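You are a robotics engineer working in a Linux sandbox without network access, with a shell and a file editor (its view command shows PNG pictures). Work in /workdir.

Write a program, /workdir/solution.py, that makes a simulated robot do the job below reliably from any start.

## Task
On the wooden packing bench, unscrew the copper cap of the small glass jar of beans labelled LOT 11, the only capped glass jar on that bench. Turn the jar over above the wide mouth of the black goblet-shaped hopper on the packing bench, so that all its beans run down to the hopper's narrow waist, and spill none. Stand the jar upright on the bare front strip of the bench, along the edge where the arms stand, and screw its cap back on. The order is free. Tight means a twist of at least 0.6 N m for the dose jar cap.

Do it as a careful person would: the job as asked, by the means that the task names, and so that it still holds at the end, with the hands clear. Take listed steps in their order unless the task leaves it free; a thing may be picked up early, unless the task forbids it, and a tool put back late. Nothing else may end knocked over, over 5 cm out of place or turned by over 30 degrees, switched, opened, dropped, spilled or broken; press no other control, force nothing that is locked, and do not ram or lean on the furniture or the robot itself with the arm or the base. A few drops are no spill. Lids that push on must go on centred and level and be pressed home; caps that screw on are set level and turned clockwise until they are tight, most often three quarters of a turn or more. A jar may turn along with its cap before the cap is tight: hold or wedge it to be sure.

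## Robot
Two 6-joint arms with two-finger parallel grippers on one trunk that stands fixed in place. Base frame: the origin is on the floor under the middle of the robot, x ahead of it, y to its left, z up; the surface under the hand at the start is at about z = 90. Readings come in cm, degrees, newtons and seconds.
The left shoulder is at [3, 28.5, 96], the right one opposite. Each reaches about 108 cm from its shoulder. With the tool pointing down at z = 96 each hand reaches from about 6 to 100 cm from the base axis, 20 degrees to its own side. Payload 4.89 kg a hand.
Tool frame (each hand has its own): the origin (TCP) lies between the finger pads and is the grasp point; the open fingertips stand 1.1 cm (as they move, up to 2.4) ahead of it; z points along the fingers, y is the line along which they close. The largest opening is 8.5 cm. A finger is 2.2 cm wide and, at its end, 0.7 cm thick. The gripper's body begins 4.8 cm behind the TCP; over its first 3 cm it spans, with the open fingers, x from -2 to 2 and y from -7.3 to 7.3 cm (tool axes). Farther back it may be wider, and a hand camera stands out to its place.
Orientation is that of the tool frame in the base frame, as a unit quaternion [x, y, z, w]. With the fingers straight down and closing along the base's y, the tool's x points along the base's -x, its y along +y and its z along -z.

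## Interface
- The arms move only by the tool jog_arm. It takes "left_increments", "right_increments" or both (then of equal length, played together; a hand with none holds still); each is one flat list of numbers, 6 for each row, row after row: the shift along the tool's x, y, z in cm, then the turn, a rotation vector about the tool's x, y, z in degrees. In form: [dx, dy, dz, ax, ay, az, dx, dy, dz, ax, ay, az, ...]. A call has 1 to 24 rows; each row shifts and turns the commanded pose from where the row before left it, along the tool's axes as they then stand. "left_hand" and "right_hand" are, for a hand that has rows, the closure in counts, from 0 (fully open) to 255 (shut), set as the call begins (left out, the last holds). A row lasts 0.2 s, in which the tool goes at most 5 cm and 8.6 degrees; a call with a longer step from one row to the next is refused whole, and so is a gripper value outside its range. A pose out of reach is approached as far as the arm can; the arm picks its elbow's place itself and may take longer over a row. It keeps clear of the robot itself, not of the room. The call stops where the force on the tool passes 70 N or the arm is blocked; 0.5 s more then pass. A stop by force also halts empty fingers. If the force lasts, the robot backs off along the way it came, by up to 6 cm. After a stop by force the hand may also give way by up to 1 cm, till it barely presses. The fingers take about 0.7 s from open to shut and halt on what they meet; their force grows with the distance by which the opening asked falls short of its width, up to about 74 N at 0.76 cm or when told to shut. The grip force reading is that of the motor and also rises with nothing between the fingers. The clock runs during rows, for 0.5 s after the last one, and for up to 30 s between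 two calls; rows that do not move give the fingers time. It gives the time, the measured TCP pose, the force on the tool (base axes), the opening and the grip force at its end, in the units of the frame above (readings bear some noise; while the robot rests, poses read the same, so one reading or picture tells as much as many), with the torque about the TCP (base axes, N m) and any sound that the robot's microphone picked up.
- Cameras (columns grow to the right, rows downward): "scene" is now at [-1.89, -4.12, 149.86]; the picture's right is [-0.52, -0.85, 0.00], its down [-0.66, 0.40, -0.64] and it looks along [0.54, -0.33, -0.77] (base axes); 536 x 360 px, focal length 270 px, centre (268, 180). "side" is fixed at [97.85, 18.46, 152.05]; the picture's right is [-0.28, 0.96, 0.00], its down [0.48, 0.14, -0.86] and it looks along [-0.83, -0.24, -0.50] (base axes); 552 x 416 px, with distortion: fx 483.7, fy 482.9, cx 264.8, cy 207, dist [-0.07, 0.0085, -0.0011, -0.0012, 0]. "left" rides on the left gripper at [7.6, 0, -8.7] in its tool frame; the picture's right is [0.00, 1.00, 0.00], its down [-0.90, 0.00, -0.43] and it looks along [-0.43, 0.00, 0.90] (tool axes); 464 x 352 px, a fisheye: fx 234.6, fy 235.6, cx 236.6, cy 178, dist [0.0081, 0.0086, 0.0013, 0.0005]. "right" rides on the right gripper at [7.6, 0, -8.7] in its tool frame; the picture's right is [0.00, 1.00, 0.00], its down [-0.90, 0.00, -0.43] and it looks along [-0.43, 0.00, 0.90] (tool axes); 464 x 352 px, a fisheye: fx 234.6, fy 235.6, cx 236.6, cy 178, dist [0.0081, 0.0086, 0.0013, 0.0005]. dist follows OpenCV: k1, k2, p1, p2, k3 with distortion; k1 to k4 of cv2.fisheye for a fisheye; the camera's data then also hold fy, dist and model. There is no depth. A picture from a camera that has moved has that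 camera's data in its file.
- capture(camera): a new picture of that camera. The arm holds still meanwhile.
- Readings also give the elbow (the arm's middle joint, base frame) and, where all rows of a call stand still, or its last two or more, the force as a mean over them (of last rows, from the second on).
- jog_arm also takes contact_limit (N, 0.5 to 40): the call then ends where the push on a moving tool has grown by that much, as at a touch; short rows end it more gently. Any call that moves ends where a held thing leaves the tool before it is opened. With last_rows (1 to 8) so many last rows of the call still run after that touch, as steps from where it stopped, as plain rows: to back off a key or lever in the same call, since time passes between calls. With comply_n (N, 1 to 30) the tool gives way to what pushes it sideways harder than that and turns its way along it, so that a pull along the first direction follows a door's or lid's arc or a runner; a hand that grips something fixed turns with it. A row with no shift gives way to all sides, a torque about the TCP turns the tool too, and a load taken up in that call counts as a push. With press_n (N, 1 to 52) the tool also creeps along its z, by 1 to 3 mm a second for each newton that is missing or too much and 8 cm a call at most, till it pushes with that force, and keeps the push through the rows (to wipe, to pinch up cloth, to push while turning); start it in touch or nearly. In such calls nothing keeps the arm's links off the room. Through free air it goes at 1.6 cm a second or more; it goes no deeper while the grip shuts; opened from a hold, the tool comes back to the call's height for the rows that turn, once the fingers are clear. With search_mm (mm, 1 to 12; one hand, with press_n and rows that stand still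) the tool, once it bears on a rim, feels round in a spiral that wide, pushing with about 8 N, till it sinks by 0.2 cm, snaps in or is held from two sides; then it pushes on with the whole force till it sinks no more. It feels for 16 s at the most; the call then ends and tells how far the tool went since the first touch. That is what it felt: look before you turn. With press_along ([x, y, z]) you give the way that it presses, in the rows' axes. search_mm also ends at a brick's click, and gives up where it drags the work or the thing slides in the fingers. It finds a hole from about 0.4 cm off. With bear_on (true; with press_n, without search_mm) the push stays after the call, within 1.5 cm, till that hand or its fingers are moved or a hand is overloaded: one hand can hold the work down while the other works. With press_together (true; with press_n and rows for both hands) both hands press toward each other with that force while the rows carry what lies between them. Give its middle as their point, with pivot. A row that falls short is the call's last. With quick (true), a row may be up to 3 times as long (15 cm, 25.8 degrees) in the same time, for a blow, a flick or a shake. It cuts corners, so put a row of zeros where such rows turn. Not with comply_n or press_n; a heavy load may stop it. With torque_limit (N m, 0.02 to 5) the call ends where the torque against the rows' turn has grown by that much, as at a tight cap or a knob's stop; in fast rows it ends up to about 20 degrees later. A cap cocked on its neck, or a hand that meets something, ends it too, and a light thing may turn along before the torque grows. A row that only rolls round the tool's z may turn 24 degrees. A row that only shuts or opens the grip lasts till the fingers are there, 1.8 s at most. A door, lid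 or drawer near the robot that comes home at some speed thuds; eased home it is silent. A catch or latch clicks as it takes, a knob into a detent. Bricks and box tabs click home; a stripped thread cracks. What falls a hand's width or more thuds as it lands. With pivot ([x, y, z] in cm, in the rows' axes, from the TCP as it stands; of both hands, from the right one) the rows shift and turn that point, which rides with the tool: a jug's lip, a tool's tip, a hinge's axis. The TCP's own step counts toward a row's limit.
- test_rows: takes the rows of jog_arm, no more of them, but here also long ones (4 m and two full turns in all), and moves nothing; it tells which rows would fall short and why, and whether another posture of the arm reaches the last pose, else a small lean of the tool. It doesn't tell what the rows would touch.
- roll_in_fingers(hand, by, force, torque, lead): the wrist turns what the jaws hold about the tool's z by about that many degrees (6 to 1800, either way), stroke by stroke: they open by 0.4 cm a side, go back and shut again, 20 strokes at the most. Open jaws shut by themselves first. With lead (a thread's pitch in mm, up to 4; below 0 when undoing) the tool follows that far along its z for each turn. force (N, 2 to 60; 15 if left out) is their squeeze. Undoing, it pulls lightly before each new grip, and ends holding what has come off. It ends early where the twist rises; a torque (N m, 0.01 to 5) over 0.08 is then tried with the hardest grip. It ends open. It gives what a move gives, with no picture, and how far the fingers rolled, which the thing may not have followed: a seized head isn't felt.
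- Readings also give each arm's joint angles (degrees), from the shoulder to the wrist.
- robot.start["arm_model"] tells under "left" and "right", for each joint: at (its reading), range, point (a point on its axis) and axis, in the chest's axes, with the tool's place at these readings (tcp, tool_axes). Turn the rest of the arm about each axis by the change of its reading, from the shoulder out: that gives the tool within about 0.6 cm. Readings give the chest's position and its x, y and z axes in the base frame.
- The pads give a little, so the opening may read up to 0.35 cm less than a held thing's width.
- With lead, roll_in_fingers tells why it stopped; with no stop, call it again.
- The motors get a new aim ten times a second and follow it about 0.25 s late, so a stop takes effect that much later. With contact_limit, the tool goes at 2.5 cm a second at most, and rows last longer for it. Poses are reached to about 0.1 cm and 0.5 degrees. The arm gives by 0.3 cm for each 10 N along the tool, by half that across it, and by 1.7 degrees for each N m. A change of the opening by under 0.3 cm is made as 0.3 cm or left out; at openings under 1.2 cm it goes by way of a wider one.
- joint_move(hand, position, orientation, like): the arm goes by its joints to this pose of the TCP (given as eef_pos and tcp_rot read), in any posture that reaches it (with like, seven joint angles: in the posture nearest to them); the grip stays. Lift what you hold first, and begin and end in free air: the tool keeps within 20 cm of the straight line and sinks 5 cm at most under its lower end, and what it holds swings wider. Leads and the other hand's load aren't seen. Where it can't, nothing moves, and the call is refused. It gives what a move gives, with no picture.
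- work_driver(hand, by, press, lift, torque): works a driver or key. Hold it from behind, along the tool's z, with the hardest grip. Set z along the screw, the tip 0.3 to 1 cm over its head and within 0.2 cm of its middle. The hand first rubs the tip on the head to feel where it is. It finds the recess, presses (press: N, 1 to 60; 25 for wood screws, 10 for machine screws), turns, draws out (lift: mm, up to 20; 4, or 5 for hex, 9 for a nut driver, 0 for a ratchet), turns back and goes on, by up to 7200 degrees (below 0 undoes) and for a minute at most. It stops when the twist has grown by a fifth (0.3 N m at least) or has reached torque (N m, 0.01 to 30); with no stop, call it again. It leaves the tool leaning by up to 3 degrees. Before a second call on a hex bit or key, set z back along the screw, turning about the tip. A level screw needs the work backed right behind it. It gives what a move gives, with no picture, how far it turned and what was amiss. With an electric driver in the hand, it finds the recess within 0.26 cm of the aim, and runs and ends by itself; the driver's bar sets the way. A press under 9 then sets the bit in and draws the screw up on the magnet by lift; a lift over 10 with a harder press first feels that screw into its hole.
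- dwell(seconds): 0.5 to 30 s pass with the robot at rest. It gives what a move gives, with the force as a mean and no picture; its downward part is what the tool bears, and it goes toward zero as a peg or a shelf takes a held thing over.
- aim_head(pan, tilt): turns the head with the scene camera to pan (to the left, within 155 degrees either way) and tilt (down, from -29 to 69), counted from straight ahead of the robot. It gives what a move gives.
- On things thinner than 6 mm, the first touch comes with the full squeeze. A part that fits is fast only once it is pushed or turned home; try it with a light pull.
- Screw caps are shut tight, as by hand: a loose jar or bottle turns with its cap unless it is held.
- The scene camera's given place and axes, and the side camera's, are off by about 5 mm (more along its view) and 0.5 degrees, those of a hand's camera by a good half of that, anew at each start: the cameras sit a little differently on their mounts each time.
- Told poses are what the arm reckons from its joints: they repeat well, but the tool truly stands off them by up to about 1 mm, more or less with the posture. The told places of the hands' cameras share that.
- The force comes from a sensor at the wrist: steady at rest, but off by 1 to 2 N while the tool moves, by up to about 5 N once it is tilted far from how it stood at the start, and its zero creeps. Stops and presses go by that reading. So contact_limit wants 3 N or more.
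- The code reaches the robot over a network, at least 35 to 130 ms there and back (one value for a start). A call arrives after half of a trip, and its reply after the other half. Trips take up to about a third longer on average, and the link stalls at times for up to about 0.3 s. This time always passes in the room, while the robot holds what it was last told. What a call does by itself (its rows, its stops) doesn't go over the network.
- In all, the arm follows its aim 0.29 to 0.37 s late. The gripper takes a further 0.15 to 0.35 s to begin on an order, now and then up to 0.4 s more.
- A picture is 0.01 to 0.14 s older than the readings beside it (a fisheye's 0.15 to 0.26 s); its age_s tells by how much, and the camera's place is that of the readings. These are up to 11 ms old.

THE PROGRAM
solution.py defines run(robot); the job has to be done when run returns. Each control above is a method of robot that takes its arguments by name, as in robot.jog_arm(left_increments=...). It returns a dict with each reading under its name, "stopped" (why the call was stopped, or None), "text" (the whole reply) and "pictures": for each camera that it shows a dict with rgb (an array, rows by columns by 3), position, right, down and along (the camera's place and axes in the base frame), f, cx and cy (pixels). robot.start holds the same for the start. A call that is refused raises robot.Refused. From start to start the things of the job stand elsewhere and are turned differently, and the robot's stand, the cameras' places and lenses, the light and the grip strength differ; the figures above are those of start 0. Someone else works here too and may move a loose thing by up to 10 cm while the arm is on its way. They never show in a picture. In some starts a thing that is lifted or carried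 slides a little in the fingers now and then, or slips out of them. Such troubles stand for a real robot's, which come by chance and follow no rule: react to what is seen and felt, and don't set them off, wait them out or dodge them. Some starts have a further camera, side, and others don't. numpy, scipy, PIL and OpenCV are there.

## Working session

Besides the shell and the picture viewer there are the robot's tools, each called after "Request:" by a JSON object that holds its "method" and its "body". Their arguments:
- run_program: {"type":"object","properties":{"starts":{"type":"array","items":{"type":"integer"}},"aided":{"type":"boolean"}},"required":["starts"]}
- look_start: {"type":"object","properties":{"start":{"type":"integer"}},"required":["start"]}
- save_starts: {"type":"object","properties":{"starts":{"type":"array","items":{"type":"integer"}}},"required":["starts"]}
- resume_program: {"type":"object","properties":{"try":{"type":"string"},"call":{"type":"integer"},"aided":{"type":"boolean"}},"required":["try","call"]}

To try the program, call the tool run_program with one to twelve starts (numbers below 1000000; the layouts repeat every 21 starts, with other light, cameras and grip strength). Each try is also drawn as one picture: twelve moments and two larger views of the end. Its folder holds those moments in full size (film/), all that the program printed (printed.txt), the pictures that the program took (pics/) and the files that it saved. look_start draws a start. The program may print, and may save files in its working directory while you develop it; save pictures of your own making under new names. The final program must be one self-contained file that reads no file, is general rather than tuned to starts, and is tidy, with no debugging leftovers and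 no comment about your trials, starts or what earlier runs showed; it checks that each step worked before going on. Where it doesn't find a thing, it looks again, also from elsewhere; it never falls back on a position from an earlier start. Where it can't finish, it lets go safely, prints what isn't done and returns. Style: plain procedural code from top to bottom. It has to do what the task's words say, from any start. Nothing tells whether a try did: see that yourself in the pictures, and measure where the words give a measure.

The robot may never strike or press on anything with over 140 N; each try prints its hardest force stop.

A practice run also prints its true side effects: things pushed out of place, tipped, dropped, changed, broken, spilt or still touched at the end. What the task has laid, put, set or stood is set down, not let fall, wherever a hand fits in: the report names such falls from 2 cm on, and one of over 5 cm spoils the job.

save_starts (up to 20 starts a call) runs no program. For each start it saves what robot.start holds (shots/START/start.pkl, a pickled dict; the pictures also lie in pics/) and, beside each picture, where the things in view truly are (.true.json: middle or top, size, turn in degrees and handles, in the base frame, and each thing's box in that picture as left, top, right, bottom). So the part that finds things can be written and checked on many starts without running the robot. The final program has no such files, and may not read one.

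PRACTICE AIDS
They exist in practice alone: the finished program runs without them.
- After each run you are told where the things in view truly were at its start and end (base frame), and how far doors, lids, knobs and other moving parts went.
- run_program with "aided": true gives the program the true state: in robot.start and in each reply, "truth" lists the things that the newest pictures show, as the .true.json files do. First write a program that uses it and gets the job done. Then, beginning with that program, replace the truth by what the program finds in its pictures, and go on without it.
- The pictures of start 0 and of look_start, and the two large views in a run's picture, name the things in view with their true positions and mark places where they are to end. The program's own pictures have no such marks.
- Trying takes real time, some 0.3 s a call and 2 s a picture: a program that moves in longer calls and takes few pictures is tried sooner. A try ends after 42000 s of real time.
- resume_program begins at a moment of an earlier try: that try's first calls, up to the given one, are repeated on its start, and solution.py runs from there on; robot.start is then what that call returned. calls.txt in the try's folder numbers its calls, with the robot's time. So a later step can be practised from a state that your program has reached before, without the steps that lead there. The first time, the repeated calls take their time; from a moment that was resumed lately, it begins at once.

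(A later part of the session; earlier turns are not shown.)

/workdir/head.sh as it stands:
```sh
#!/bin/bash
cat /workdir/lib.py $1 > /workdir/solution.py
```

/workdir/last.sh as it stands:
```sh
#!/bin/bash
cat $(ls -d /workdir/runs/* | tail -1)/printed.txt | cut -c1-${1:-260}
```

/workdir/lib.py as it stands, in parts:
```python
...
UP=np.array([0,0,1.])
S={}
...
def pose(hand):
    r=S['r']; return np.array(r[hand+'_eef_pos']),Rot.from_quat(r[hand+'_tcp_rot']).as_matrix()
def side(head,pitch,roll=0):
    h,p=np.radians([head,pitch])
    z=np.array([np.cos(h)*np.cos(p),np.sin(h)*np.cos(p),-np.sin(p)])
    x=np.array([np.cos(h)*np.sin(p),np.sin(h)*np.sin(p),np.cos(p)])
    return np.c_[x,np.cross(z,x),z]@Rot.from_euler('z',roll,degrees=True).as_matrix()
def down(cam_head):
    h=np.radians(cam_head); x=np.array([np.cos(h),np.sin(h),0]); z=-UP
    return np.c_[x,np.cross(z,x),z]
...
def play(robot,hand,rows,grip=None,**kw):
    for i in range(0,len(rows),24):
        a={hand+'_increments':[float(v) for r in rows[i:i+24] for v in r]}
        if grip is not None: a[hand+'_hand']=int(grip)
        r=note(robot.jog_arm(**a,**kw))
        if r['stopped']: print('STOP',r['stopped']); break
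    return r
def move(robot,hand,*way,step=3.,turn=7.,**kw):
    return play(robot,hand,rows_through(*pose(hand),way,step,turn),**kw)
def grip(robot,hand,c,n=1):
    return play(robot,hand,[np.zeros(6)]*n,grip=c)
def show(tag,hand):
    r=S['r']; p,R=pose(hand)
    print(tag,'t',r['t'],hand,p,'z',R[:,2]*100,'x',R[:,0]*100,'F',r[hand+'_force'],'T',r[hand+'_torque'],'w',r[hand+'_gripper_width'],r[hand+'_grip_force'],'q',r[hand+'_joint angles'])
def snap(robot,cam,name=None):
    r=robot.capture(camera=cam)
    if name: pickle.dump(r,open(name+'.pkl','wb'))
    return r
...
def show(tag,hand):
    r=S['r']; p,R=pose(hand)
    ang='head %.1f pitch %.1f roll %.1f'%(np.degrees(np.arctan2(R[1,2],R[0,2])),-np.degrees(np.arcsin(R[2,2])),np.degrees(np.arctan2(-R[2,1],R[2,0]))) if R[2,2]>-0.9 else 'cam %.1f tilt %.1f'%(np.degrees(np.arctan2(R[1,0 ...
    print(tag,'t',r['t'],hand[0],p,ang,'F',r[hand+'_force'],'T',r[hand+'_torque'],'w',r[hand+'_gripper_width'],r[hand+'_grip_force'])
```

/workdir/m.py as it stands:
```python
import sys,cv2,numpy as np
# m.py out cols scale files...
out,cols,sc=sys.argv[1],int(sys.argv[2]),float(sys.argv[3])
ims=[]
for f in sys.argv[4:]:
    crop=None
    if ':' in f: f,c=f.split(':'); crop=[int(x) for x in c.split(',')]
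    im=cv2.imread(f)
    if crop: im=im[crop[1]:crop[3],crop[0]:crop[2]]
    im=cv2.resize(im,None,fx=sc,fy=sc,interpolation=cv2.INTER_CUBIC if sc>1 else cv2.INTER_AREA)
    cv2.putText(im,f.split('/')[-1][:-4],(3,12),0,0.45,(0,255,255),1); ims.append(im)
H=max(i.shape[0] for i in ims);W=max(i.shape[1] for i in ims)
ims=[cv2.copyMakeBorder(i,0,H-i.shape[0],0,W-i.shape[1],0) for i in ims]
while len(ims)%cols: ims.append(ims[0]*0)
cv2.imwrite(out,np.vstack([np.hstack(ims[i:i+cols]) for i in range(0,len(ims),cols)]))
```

View /workdir/v/a.png

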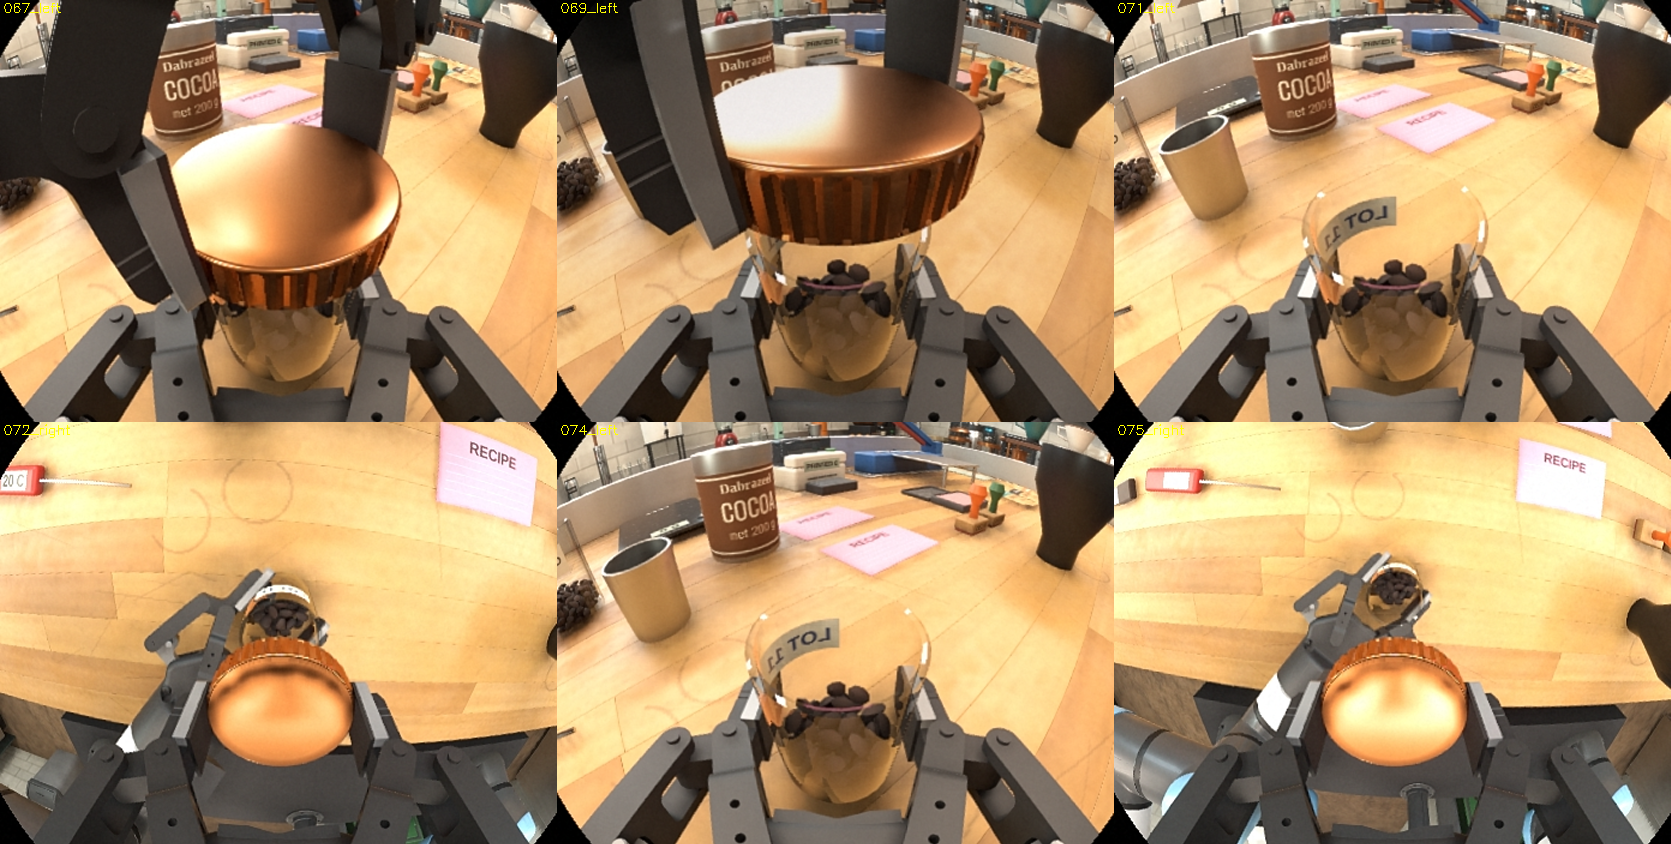

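```bash
cd /workdir; cat >> lib.py <<'E'
K={}
def note(r):
    S['r']=r
    for t in r.get('truth',[]):
        if t['name'] in ('single dose jar','dose jar cap','spare hopper','bench edge'): K[t['name']]=t
    return r
def rel(tag):
    out=tag+' t%.1f'%S['r']['t']
    for n,h in (('single dose jar','left'),('dose jar cap','right')):
        p,R=pose(h); t=K[n]; d=R.T@(np.array(t['centre'])-p)
        out+=' | %s %s y%s t%s'%(n[-3:],t['centre'],t['yaw'],t['tilt'])+(' rel %s w%.2f'%(d,S['r'][h+'_gripper_width']) if np.linalg.norm(d)<8 else '')
    print(out,'| hop',K['spare hopper']['centre'][:2])
def roll(robot,deg,n=1,dz=0,**kw):
    return play(robot,'right',[np.array([0,0,dz/n,0,0,deg/n])]*n,**kw)
def heading_for(p):
    d=np.array(p[:2])-[6,42]
    return np.degrees(np.arctan2(d[1],d[0]))+5
E
cat > e5.py <<'E'
def run(robot):
    note(robot.start); rel('start')
    C=lambda n:np.array(K[n]['centre'])
    jar=C('single dose jar'); hd=heading_for(jar)
    R=side(hd,17); g=np.r_[jar[:2],93.4]
    p0=g-R[:,2]*10+UP*18
    move(robot,'right',([40,-35,126],down(-150)),step=5)
    note(robot.joint_move(hand='left',position=list(p0),orientation=list(Rot.from_matrix(R).as_quat()),like=[10,0,0,130,35,-60,0])); rel('flip')
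    for k in range(3):
        g=np.r_[C('single dose jar')[:2],93.4]
        move(robot,'left',(g-R[:,2]*10,R)); rel('pre')
        if np.linalg.norm(C('single dose jar')[:2]-g[:2])<0.3: break
    move(robot,'left',(g,R),step=2); rel('at')
    grip(robot,'left',255); rel('grip')
    hop=C('spare hopper')
    spot=np.array([K['bench edge']['top'][0]+1,max(8,hop[1]+19),93.4]); hd=heading_for(spot); R=side(hd,17)
    move(robot,'left',(g+UP*1.2,None),step=1); rel('lift')
    move(robot,'left',(spot+UP*1.2,R),step=2); rel('carry')
    move(robot,'left',(spot-UP*0.5,R),step=0.25,contact_limit=4); rel('down')
    grip(robot,'left',60); move(robot,'left',(spot,R)); grip(robot,'left',255); rel('regrip')
    c=C('dose jar cap')
    move(robot,'right',(np.r_[c[:2],116],down(hd-48)),step=5,turn=8.5)
    move(robot,'right',(np.r_[c[:2],101],down(hd-48)),grip=25)
    move(robot,'right',(np.r_[c[:2],98.4],down(hd-48)),step=0.5,contact_limit=5); rel('oncap')
    for s in range(4):
        grip(robot,'right',255)
        roll(robot,-96,12 if s==0 else 8,dz=-0.4*96/360); rel('turn')
        if s<3: grip(robot,'right',35); roll(robot,96,4)
    p,Rr=pose('right')
    move(robot,'right',(p+UP*2,Rr),step=0.3,contact_limit=5); rel('capoff')
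    move(robot,'right',(np.r_[p[:2],114],Rr)); rel('capup')
    move(robot,'right',([42,-52,116],down(hd-20))); rel('park')
    move(robot,'left',(np.r_[spot[:2],112],R),step=2); rel('jarup')
    hop=C('spare hopper'); hp=heading_for(hop)
    a=R.T@UP
    def at(phi,pitch,h):
        Rp=side(hp,pitch,phi); ax=Rp@a
        lat=side(hp,0)[:,1]*np.sign(SG)
        lip=ax*4.1
        low=-UP-ax*(-ax[2]); 
        if abs(phi)>=50 and abs(phi)<=140: lip=lip+2.7*low/np.linalg.norm(low)
        return Rp,ax,lip
    SG=-1
    def way(phi,pitch,h,back):
        Rp=side(hp,pitch,SG*phi); ax=Rp@a; lat=side(hp,0)[:,1]*SG
        m=hop-lat*back-ax*4.1
        return (np.r_[m[:2],105+h],Rp)
    move(robot,'left',way(0,17,7,2.5),step=2.5); rel('over'); snap(robot,'left')
    if np.linalg.norm(C('spare hopper')-hop)>0.3:
        hop=C('spare hopper'); hp=heading_for(hop); move(robot,'left',way(0,17,7,2.5),step=2.5); rel('over')
    move(robot,'left',way(30,22,6.5,2.5),way(60,25,6,2.5),turn=6); rel('60'); snap(robot,'left')
    move(robot,'left',way(80,25,5.8,2),way(100,25,5.8,1.5),turn=2.5); rel('100'); snap(robot,'left'); snap(robot,'side')
    move(robot,'left',way(120,25,6,1),way(140,22,6.5,0.5),turn=2.5); rel('140'); snap(robot,'left')
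    move(robot,'left',way(162,15,8.5,0),way(162,0,10.5,0),turn=5); rel('162'); snap(robot,'left');snap(robot,'side'); show('inv','left')
    move(robot,'left',way(140,20,9,0),way(70,20,9,1),way(0,17,9,2),turn=8); rel('back'); snap(robot,'left')
    move(robot,'left',(np.r_[spot[:2],113],R),step=3); rel('ret')
    move(robot,'left',(spot+UP*2,R),step=3); rel('low')
    move(robot,'left',(spot-UP*1.5,R),step=0.25,contact_limit=4); rel('down')
    grip(robot,'left',60); move(robot,'left',(spot,R)); grip(robot,'left',255); rel('regrip'); snap(robot,'left')
    Rr=down(hd+48)
    move(robot,'right',(np.r_[spot[:2],116],Rr),step=4); rel('capback')
    p,_=pose('right'); off=C('single dose jar')-C('dose jar cap')
    p[:2]+=off[:2]
    move(robot,'right',(np.r_[p[:2],101],Rr)); rel('capnear')
    move(robot,'right',(np.r_[p[:2],97.5],Rr),step=0.2,contact_limit=5); rel('capon'); show('on','right')
    for s in range(6):
        grip(robot,'right',255)
        r=roll(robot,96,16,dz=0.4*96/360,torque_limit=0.8); rel('turn'); show('turn','right')
        if r['stopped']: break
        grip(robot,'right',35); roll(robot,-96,4)
    grip(robot,'right',20); p,Rr=pose('right'); move(robot,'right',(np.r_[p[:2],120],Rr))
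    grip(robot,'left',0); p,R=pose('left'); move(robot,'left',(p-R[:,2]*10,R)); rel('end')
E
./head.sh e5.py
```

```text
(no output)
```

Request:
{"method": "run_program", "body": {"starts": [0], "aided": true}}

```text
start 0: the program ran to its end; ended at 142 s after 70 calls; force stops 0; side effects: none; picture: runs/007_start0/film.png
truly, at the start (base frame, cm): single dose jar middle [48.0, 10.0, 93.7], turned 90.0 degrees; spare hopper middle [46.5, -5.5, 97.5], turned 139.0 degrees; bench edge top [42.5, 5.0, 90.0], turned -90.0 degrees; dose jar cap middle [48.0, 10.0, 97.1], turned 90.0 degrees; dosing cup middle [66.0, 15.0, 93.3], turned -90.0 degrees; decaf stamp middle [60.0, -25.0, 93.5], turned -90.0 degrees; probe thermometer middle [59.9, 34.3, 90.9], turned -100.0 degrees; index card middle [63.0, -9.0, 90.1], turned -87.0 degrees
truly, at the end (base frame, cm): single dose jar middle [43.5, 13.4, 93.7], turned 88.0 degrees; spare hopper middle [46.5, -5.5, 97.5], turned 139.0 degrees; bench edge top [42.5, 5.0, 90.0], turned -90.0 degrees; dose jar cap middle [43.5, 13.4, 97.1], turned -151.0 degrees; dosing cup middle [66.0, 15.0, 93.3], turned -90.0 degrees; probe thermometer middle [59.9, 34.3, 90.9], turned -100.0 degrees; index card middle [63.0, -9.0, 90.1], turned -87.0 degrees; caddy tin middle [74.0, 3.0, 96.0], turned -90.0 degrees; roasted bean jar middle [76.0, 25.0, 95.0], turned -90.0 degrees; cup of grounds middle [72.0, 38.0, 93.3], turned -90.0 degrees; index card middle [74.0, -9.0, 90.1], turned -84.0 degrees; bench brush middle [60.0, 57.0, 90.7], turned -82.0 degrees
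.0, 115.0] y46.0 t0 rel [-0.06  0.04  1.29] w6.21 | hop [46.5, -5.5]
low t95.1 | jar [43.5, 13.5, 95.8] y90.0 t0 rel [ 0.37 -0.01 -0.06] w5.36 | cap [42.1, -52.0, 115.0] y46.0 t0 rel [-0.07  0.04  1.29] w6.21 | hop [46.5, -5.5]
STOP stopped in row 11 (left hand): the force on the tool changed by as much as was asked; the commanded pose now lies on the row's line, as far along as the tool got
down t97.9 | jar [43.6, 13.4, 93.8] y90.0 t0 rel [0.43 0.04 0.  ] w5.36 | cap [42.1, -52.0, 115.0] y46.0 t0 rel [-0.07  0.04  1.29] w6.21 | hop [46.5, -5.5]
regrip t102.5 | jar [43.6, 13.4, 93.8] y90.0 t0 rel [0.42 0.02 0.01] w5.36 | cap [42.1, -52.0, 115.0] y46.0 t0 rel [-0.07  0.04  1.29] w6.21 | hop [46.5, -5.5]
capback t106.7 | jar [43.6, 13.4, 93.8] y90.0 t0 rel [0.42 0.03 0.01] w5.36 | cap [43.5, 13.5, 114.6] y114.0 t0 rel [-0.06  0.02  1.27] w6.21 | hop [46.5, -5.5]
capnear t108.4 | jar [43.6, 13.4, 93.8] y90.0 t0 rel [0.42 0.03 0.01] w5.36 | cap [43.6, 13.4, 99.9] y114.0 t0 rel [-0.08  0.05  1.22] w6.21 | hop [46.5, -5.5]
STOP stopped in row 16 (right hand): the force on the tool changed by as much as was asked; the commanded pose now lies on the row's line, as far along as the tool got
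capon t112.2 | jar [43.6, 13.4, 93.8] y90.0 t0 rel [ 0.43 -0.    0.03] w5.36 | cap [43.6, 13.4, 97.4] y113.0 t0 rel [-0.07  0.05  1.29] w6.21 | hop [46.5, -5.5]
on t 112.2 r [43.65 13.46 98.69] cam 15.3 tilt 0.5 F [0.6, 0.0, 0.9] T [0.1, 0.08, 0.01] w 6.21 72.8
turn t117.2 | jar [43.6, 13.4, 93.8] y89.0 t0 rel [0.42 0.   0.01] w5.36 | cap [43.6, 13.4, 97.3] y17.0 t0 rel [0.02 0.03 1.25] w6.21 | hop [46.5, -5.5]
turn t 117.2 r [43.63 13.43 98.55] cam -80.6 tilt 0.0 F [-0.4, -0.9, 3.5] T [0.07, 0.05, 0.08] w 6.21 72.9
turn t126.5 | jar [43.6, 13.4, 93.8] y89.0 t0 rel [ 0.42 -0.    0.02] w5.36 | cap [43.6, 13.4, 97.2] y-79.0 t0 rel [0.05 0.05 1.28] w6.21 | hop [46.5, -5.5]
turn t 126.5 r [43.64 13.46 98.48] cam -80.6 tilt 0.2 F [0.2, -0.3, 2.6] T [0.09, 0.14, 0.07] w 6.21 71.7
STOP stopped in row 13 (right hand): the torque grew by the amount asked; the commanded pose is now the measured one
turn t135.4 | jar [43.5, 13.4, 93.8] y89.0 t0 rel [ 0.4   0.01 -0.04] w5.36 | cap [43.5, 13.4, 97.1] y-150.0 t0 rel [-0.01  0.09  1.21] w6.24 | hop [46.5, -5.5]
turn t 135.4 r [43.58 13.44 98.31] cam -55.7 tilt 0.1 F [1.1, 1.4, 0.0] T [0.01, -0.11, -0.5] w 6.24 70.9
end t142.1 | jar [43.5, 13.4, 93.7] y88.0 t0 rel [ 0.31 -0.02  6.31] w8.51 | cap [43.5, 13.4, 97.1] y-151.0 t0 | hop [46.5, -5.5]
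```

```bash
cd /workdir; ./last.sh 200 | head -36
```

```text
start t0.0 | jar [48.0, 10.0, 93.7] y90.0 t0 | cap [48.0, 10.0, 97.1] y90.0 t0 | hop [46.5, -5.5]
flip t5.8 | jar [48.0, 10.0, 93.7] y90.0 t0 | cap [48.0, 10.0, 97.1] y90.0 t0 | hop [46.5, -5.5]
pre t8.0 | jar [48.0, 10.0, 93.7] y90.0 t0 | cap [48.0, 10.0, 97.1] y90.0 t0 | hop [46.5, -5.5]
at t9.9 | jar [48.0, 10.0, 93.7] y90.0 t0 rel [ 0.44  0.04 -0.06] w8.51 | cap [48.0, 10.0, 97.1] y90.0 t0 | hop [46.5, -5.5]
grip t12.1 | jar [48.0, 10.0, 93.8] y90.0 t0 rel [ 0.53  0.05 -0.07] w5.36 | cap [48.0, 10.0, 97.1] y90.0 t0 | hop [46.5, -5.5]
lift t13.3 | jar [48.1, 9.9, 95.1] y90.0 t0 rel [ 0.55 -0.01 -0.03] w5.36 | cap [48.1, 9.9, 98.4] y90.0 t0 | hop [46.5, -5.5]
carry t14.6 | jar [43.6, 13.4, 95.1] y90.0 t0 rel [ 0.5  -0.01 -0.08] w5.36 | cap [43.6, 13.4, 98.4] y90.0 t0 | hop [46.5, -5.5]
STOP stopped in row 7 (left hand): the force on the tool changed by as much as was asked; the commanded pose now lies on the row's line, as far along as the tool got
down t16.9 | jar [43.6, 13.5, 93.8] y90.0 t0 rel [ 0.53 -0.01 -0.05] w5.36 | cap [43.6, 13.5, 97.1] y90.0 t0 | hop [46.5, -5.5]
regrip t21.6 | jar [43.6, 13.5, 93.8] y90.0 t0 rel [ 0.43 -0.06  0.  ] w5.36 | cap [43.6, 13.5, 97.1] y90.0 t0 | hop [46.5, -5.5]
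oncap t28.2 | jar [43.6, 13.5, 93.8] y90.0 t0 rel [ 0.43 -0.07 -0.  ] w5.36 | cap [43.6, 13.5, 97.1] y90.0 t0 rel [-0.01 -0.03  1.27] w7.71 | hop [46.5, -5.5]
turn t33.6 | jar [43.6, 13.5, 93.8] y90.0 t0 rel [ 0.43 -0.05  0.02] w5.36 | cap [43.5, 13.5, 97.2] y-174.0 t0 rel [-0.11  0.02  1.31] w6.24 | hop [46.5, -5.5]
turn t41.2 | jar [43.6, 13.5, 93.8] y90.0 t0 rel [ 0.43 -0.06  0.  ] w5.36 | cap [43.6, 13.5, 97.3] y-78.0 t0 rel [0.01 0.02 1.34] w6.24 | hop [46.5, -5.5]
turn t48.8 | jar [43.6, 13.5, 93.8] y90.0 t0 rel [ 0.43 -0.07 -0.  ] w5.36 | cap [43.6, 13.5, 97.4] y18.0 t1 rel [-0.02  0.01  1.27] w6.21 | hop [46.5, -5.5]
turn t56.3 | jar [43.6, 13.5, 93.8] y90.0 t0 rel [ 0.43 -0.07 -0.  ] w5.36 | cap [43.5, 13.4, 97.5] y114.0 t0 rel [-0.13  0.06  1.24] w6.21 | hop [46.5, -5.5]
capoff t58.5 | jar [43.6, 13.5, 93.8] y90.0 t0 rel [ 0.43 -0.07 -0.  ] w5.36 | cap [43.5, 13.4, 99.5] y114.0 t0 rel [-0.13  0.04  1.26] w6.21 | hop [46.5, -5.5]
capup t60.2 | jar [43.6, 13.5, 93.8] y90.0 t0 rel [ 0.43 -0.07 -0.  ] w5.36 | cap [43.5, 13.6, 112.7] y114.0 t0 rel [-0.07 -0.    1.28] w6.21 | hop [46.5, -5.5]
park t65.3 | jar [43.6, 13.4, 93.8] y90.0 t0 rel [0.44 0.01 0.05] w5.36 | cap [42.1, -52.0, 115.0] y46.0 t0 rel [-0.07  0.05  1.29] w6.21 | hop [46.5, -5.5]
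jarup t68.1 | jar [43.6, 13.4, 112.4] y90.0 t0 rel [ 0.39  0.06 -0.03] w5.36 | cap [42.1, -52.0, 115.0] y46.0 t0 rel [-0.07  0.04  1.29] w6.21 | hop [46.5, -5.5]
over t70.7 | jar [44.8, -7.4, 112.3] y77.0 t0 rel [ 0.35 -0.03 -0.03] w5.36 | cap [42.1, -52.0, 115.0] y46.0 t0 rel [-0.07  0.04  1.28] w6.21 | hop [46.5, -5.5]
60 t73.9 | jar [42.9, -9.6, 111.2] y115.0 t56 rel [ 0.42  0.04 -0.02] w5.36 | cap [42.1, -52.0, 115.0] y46.0 t0 rel [-0.07  0.03  1.29] w6.21 | hop [46.5, -5.5]
100 t78.3 | jar [44.0, -10.0, 110.7] y156.0 t91 rel [ 0.34 -0.04 -0.04] w5.36 | cap [42.1, -52.0, 115.0] y46.0 t0 rel [-0.07  0.04  1.29] w6.21 | hop [46.5, -5.5]
140 t82.8 | jar [46.1, -9.0, 111.3] y-175.0 t125 rel [0.34 0.06 0.01] w5.36 | cap [42.1, -52.0, 115.0] y46.0 t0 rel [-0.07  0.04  1.28] w6.21 | hop [46.5, -5.5]
162 t85.5 | jar [46.6, -7.1, 115.2] y-165.0 t155 rel [ 0.34  0.05 -0.01] w5.36 | cap [42.1, -52.0, 115.0] y46.0 t0 rel [-0.07  0.05  1.29] w6.21 | hop [46.5, -5.5]
inv t 85.5 l [ 46.5   -7.22 115.51] head -44.6 pitch 0.3 roll -162.3 F [3.3, 0.6, -5.7] T [-0.45, -0.52, -0.39] w 5.36 70.8
back t90.8 | jar [45.1, -7.0, 114.3] y78.0 t0 rel [ 0.34  0.01 -0.02] w5.36 | cap [42.1, -52.0, 115.0] y46.0 t0 rel [-0.07  0.04  1.28] w6.21 | hop [46.5, -5.5]
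ret t93.0 | jar [43.6, 13.4, 113.4] y90.0 t0 rel [ 0.4   0.06 -0.01] w5.36 | cap [42.1, -52.0, 115.0] y46.0 t0 rel [-0.06  0.04  1.29] w6.21 | hop [46.5, -5.5]
low t95.1 | jar [43.5, 13.5, 95.8] y90.0 t0 rel [ 0.37 -0.01 -0.06] w5.36 | cap [42.1, -52.0, 115.0] y46.0 t0 rel [-0.07  0.04  1.29] w6.21 | hop [46.5, -5.5]
STOP stopped in row 11 (left hand): the force on the tool changed by as much as was asked; the commanded pose now lies on the row's line, as far along as the tool got
down t97.9 | jar [43.6, 13.4, 93.8] y90.0 t0 rel [0.43 0.04 0.  ] w5.36 | cap [42.1, -52.0, 115.0] y46.0 t0 rel [-0.07  0.04  1.29] w6.21 | hop [46.5, -5.5]
regrip t102.5 | jar [43.6, 13.4, 93.8] y90.0 t0 rel [0.42 0.02 0.01] w5.36 | cap [42.1, -52.0, 115.0] y46.0 t0 rel [-0.07  0.04  1.29] w6.21 | hop [46.5, -5.5]
capback t106.7 | jar [43.6, 13.4, 93.8] y90.0 t0 rel [0.42 0.03 0.01] w5.36 | cap [43.5, 13.5, 114.6] y114.0 t0 rel [-0.06  0.02  1.27] w6.21 | hop [46.5, -5.5]
capnear t108.4 | jar [43.6, 13.4, 93.8] y90.0 t0 rel [0.42 0.03 0.01] w5.36 | cap [43.6, 13.4, 99.9] y114.0 t0 rel [-0.08  0.05  1.22] w6.21 | hop [46.5, -5.5]
STOP stopped in row 16 (right hand): the force on the tool changed by as much as was asked; the commanded pose now lies on the row's line, as far along as the tool got
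capon t112.2 | jar [43.6, 13.4, 93.8] y90.0 t0 rel [ 0.43 -0.    0.03] w5.36 | cap [43.6, 13.4, 97.4] y113.0 t0 rel [-0.07  0.05  1.29] w6.21 | hop [46.5, -5.5]
on t 112.2 r [43.65 13.46 98.69] cam 15.3 tilt 0.5 F [0.6, 0.0, 0.9] T [0.1, 0.08, 0.01] w 6.21 72.8
```

```bash
cd /workdir; P=runs/007_start0/pics; python3 m.py v/a.png 3 1 $(ls $P/*.png | tail -n +5)
```

```text
(no output)
```

View /workdir/v/a.png

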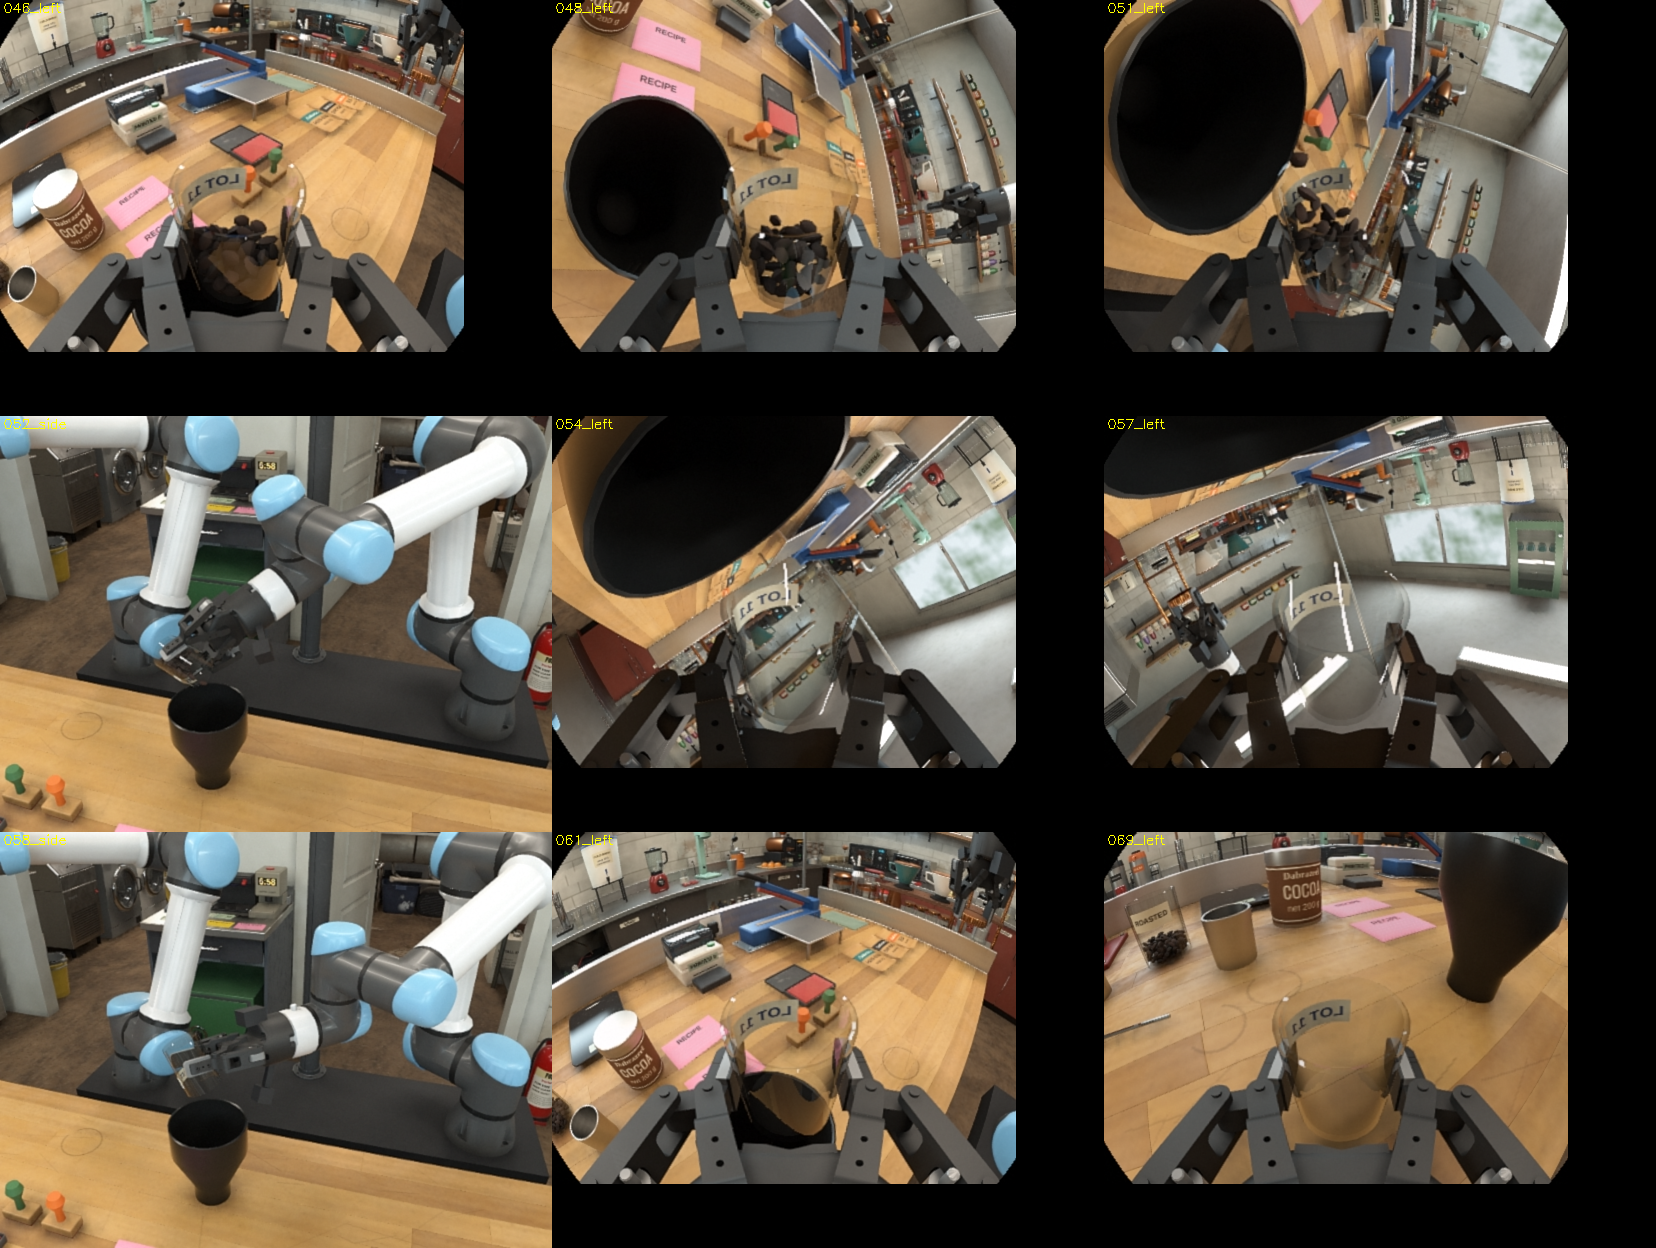

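```bash
cd /workdir; cat >> lib.py <<'E'
def print(*a):
    with open('log.txt','a') as f: f.write(' '.join(str(x) for x in a)+'\n')
N=[0]
def snap(robot,cam,tag='x'):
    r=robot.capture(camera=cam); N[0]+=1
    for t in r.get('truth',[]):
        if t['name'] in K or t['name'] in ('single dose jar','dose jar cap','spare hopper','bench edge'): K[t['name']]=t
    pickle.dump(dict(pic=r['pictures'][cam],K=dict(K),left=pose('left'),right=pose('right'),w=(S['r']['left_gripper_width'],S['r']['right_gripper_width'])),open('s%02d_%s_%s.pkl'%(N[0],tag,cam),'wb'))
    return r
E
python3 - <<'E'
s=open('/workdir/e5.py').read()
s=s.replace("""    move(robot,'right',([40,-35,126],down(-150)),step=5)
""","""    move(robot,'right',([42,-25,126],down(180)),step=5); snap(robot,'right','survey')
    move(robot,'left',([42,10,122],down(180)),step=5); snap(robot,'left','survey'); rel('survey')
    move(robot,'right',([40,-40,126],down(-150)),step=5)
""")
s=s.replace("rel('flip')","rel('flip'); snap(robot,'left','flip')").replace("rel('pre')","rel('pre'); snap(robot,'left','pre')")
s=s.replace("rel('at')","rel('at'); snap(robot,'left','at')").replace("rel('regrip')\n    c=","rel('regrip'); snap(robot,'left','held')\n    c=")
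s=s.replace("    move(robot,'right',(np.r_[c[:2],101],down(hd-48)),grip=25)\n","    move(robot,'right',(np.r_[c[:2],102],down(hd+48)),grip=25); snap(robot,'right','above')\n    move(robot,'right',(np.r_[c[:2],102],down(hd-48)),grip=25); snap(robot,'right','above')\n")
s=s.replace("rel('capoff')","rel('capoff'); snap(robot,'right','capoff'); snap(robot,'left','capoff')").replace("rel('capup')","rel('capup'); snap(robot,'left','open')")
s=s.replace("rel('park')","rel('park'); snap(robot,'right','park')").replace("rel('jarup')","rel('jarup'); snap(robot,'left','jarup')")
s=s.replace("rel('over'); snap(robot,'left')","rel('over')").replace("way(60,25,6,2.5),turn=6); rel('60'); snap(robot,'left')","way(45,25,6.3,2.5),turn=6); rel('45'); snap(robot,'left','roll45')")
s=s.replace("rel('100'); snap(robot,'left'); snap(robot,'side')","rel('100')").replace("rel('140'); snap(robot,'left')","rel('140')").replace("snap(robot,'left');snap(robot,'side'); show","snap(robot,'left','inv'); show")
s=s.replace("rel('back'); snap(robot,'left')","rel('back')").replace("rel('low')","rel('low'); snap(robot,'left','low')").replace("rel('regrip'); snap(robot,'left')\n    Rr","rel('regrip'); snap(robot,'left','empty')\n    Rr")
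s=s.replace("rel('capback')","rel('capback'); snap(robot,'right','capback')").replace("rel('capnear')","rel('capnear'); snap(robot,'left','capnear'); snap(robot,'right','capnear')").replace("show('on','right')","show('on','right'); snap(robot,'left','capon')")
s=s.replace("rel('end')","rel('end'); snap(robot,'left','end')")
open('/workdir/e6.py','w').write(s)
E
./head.sh e6.py; grep -c snap e6.py
```

```text
20
```

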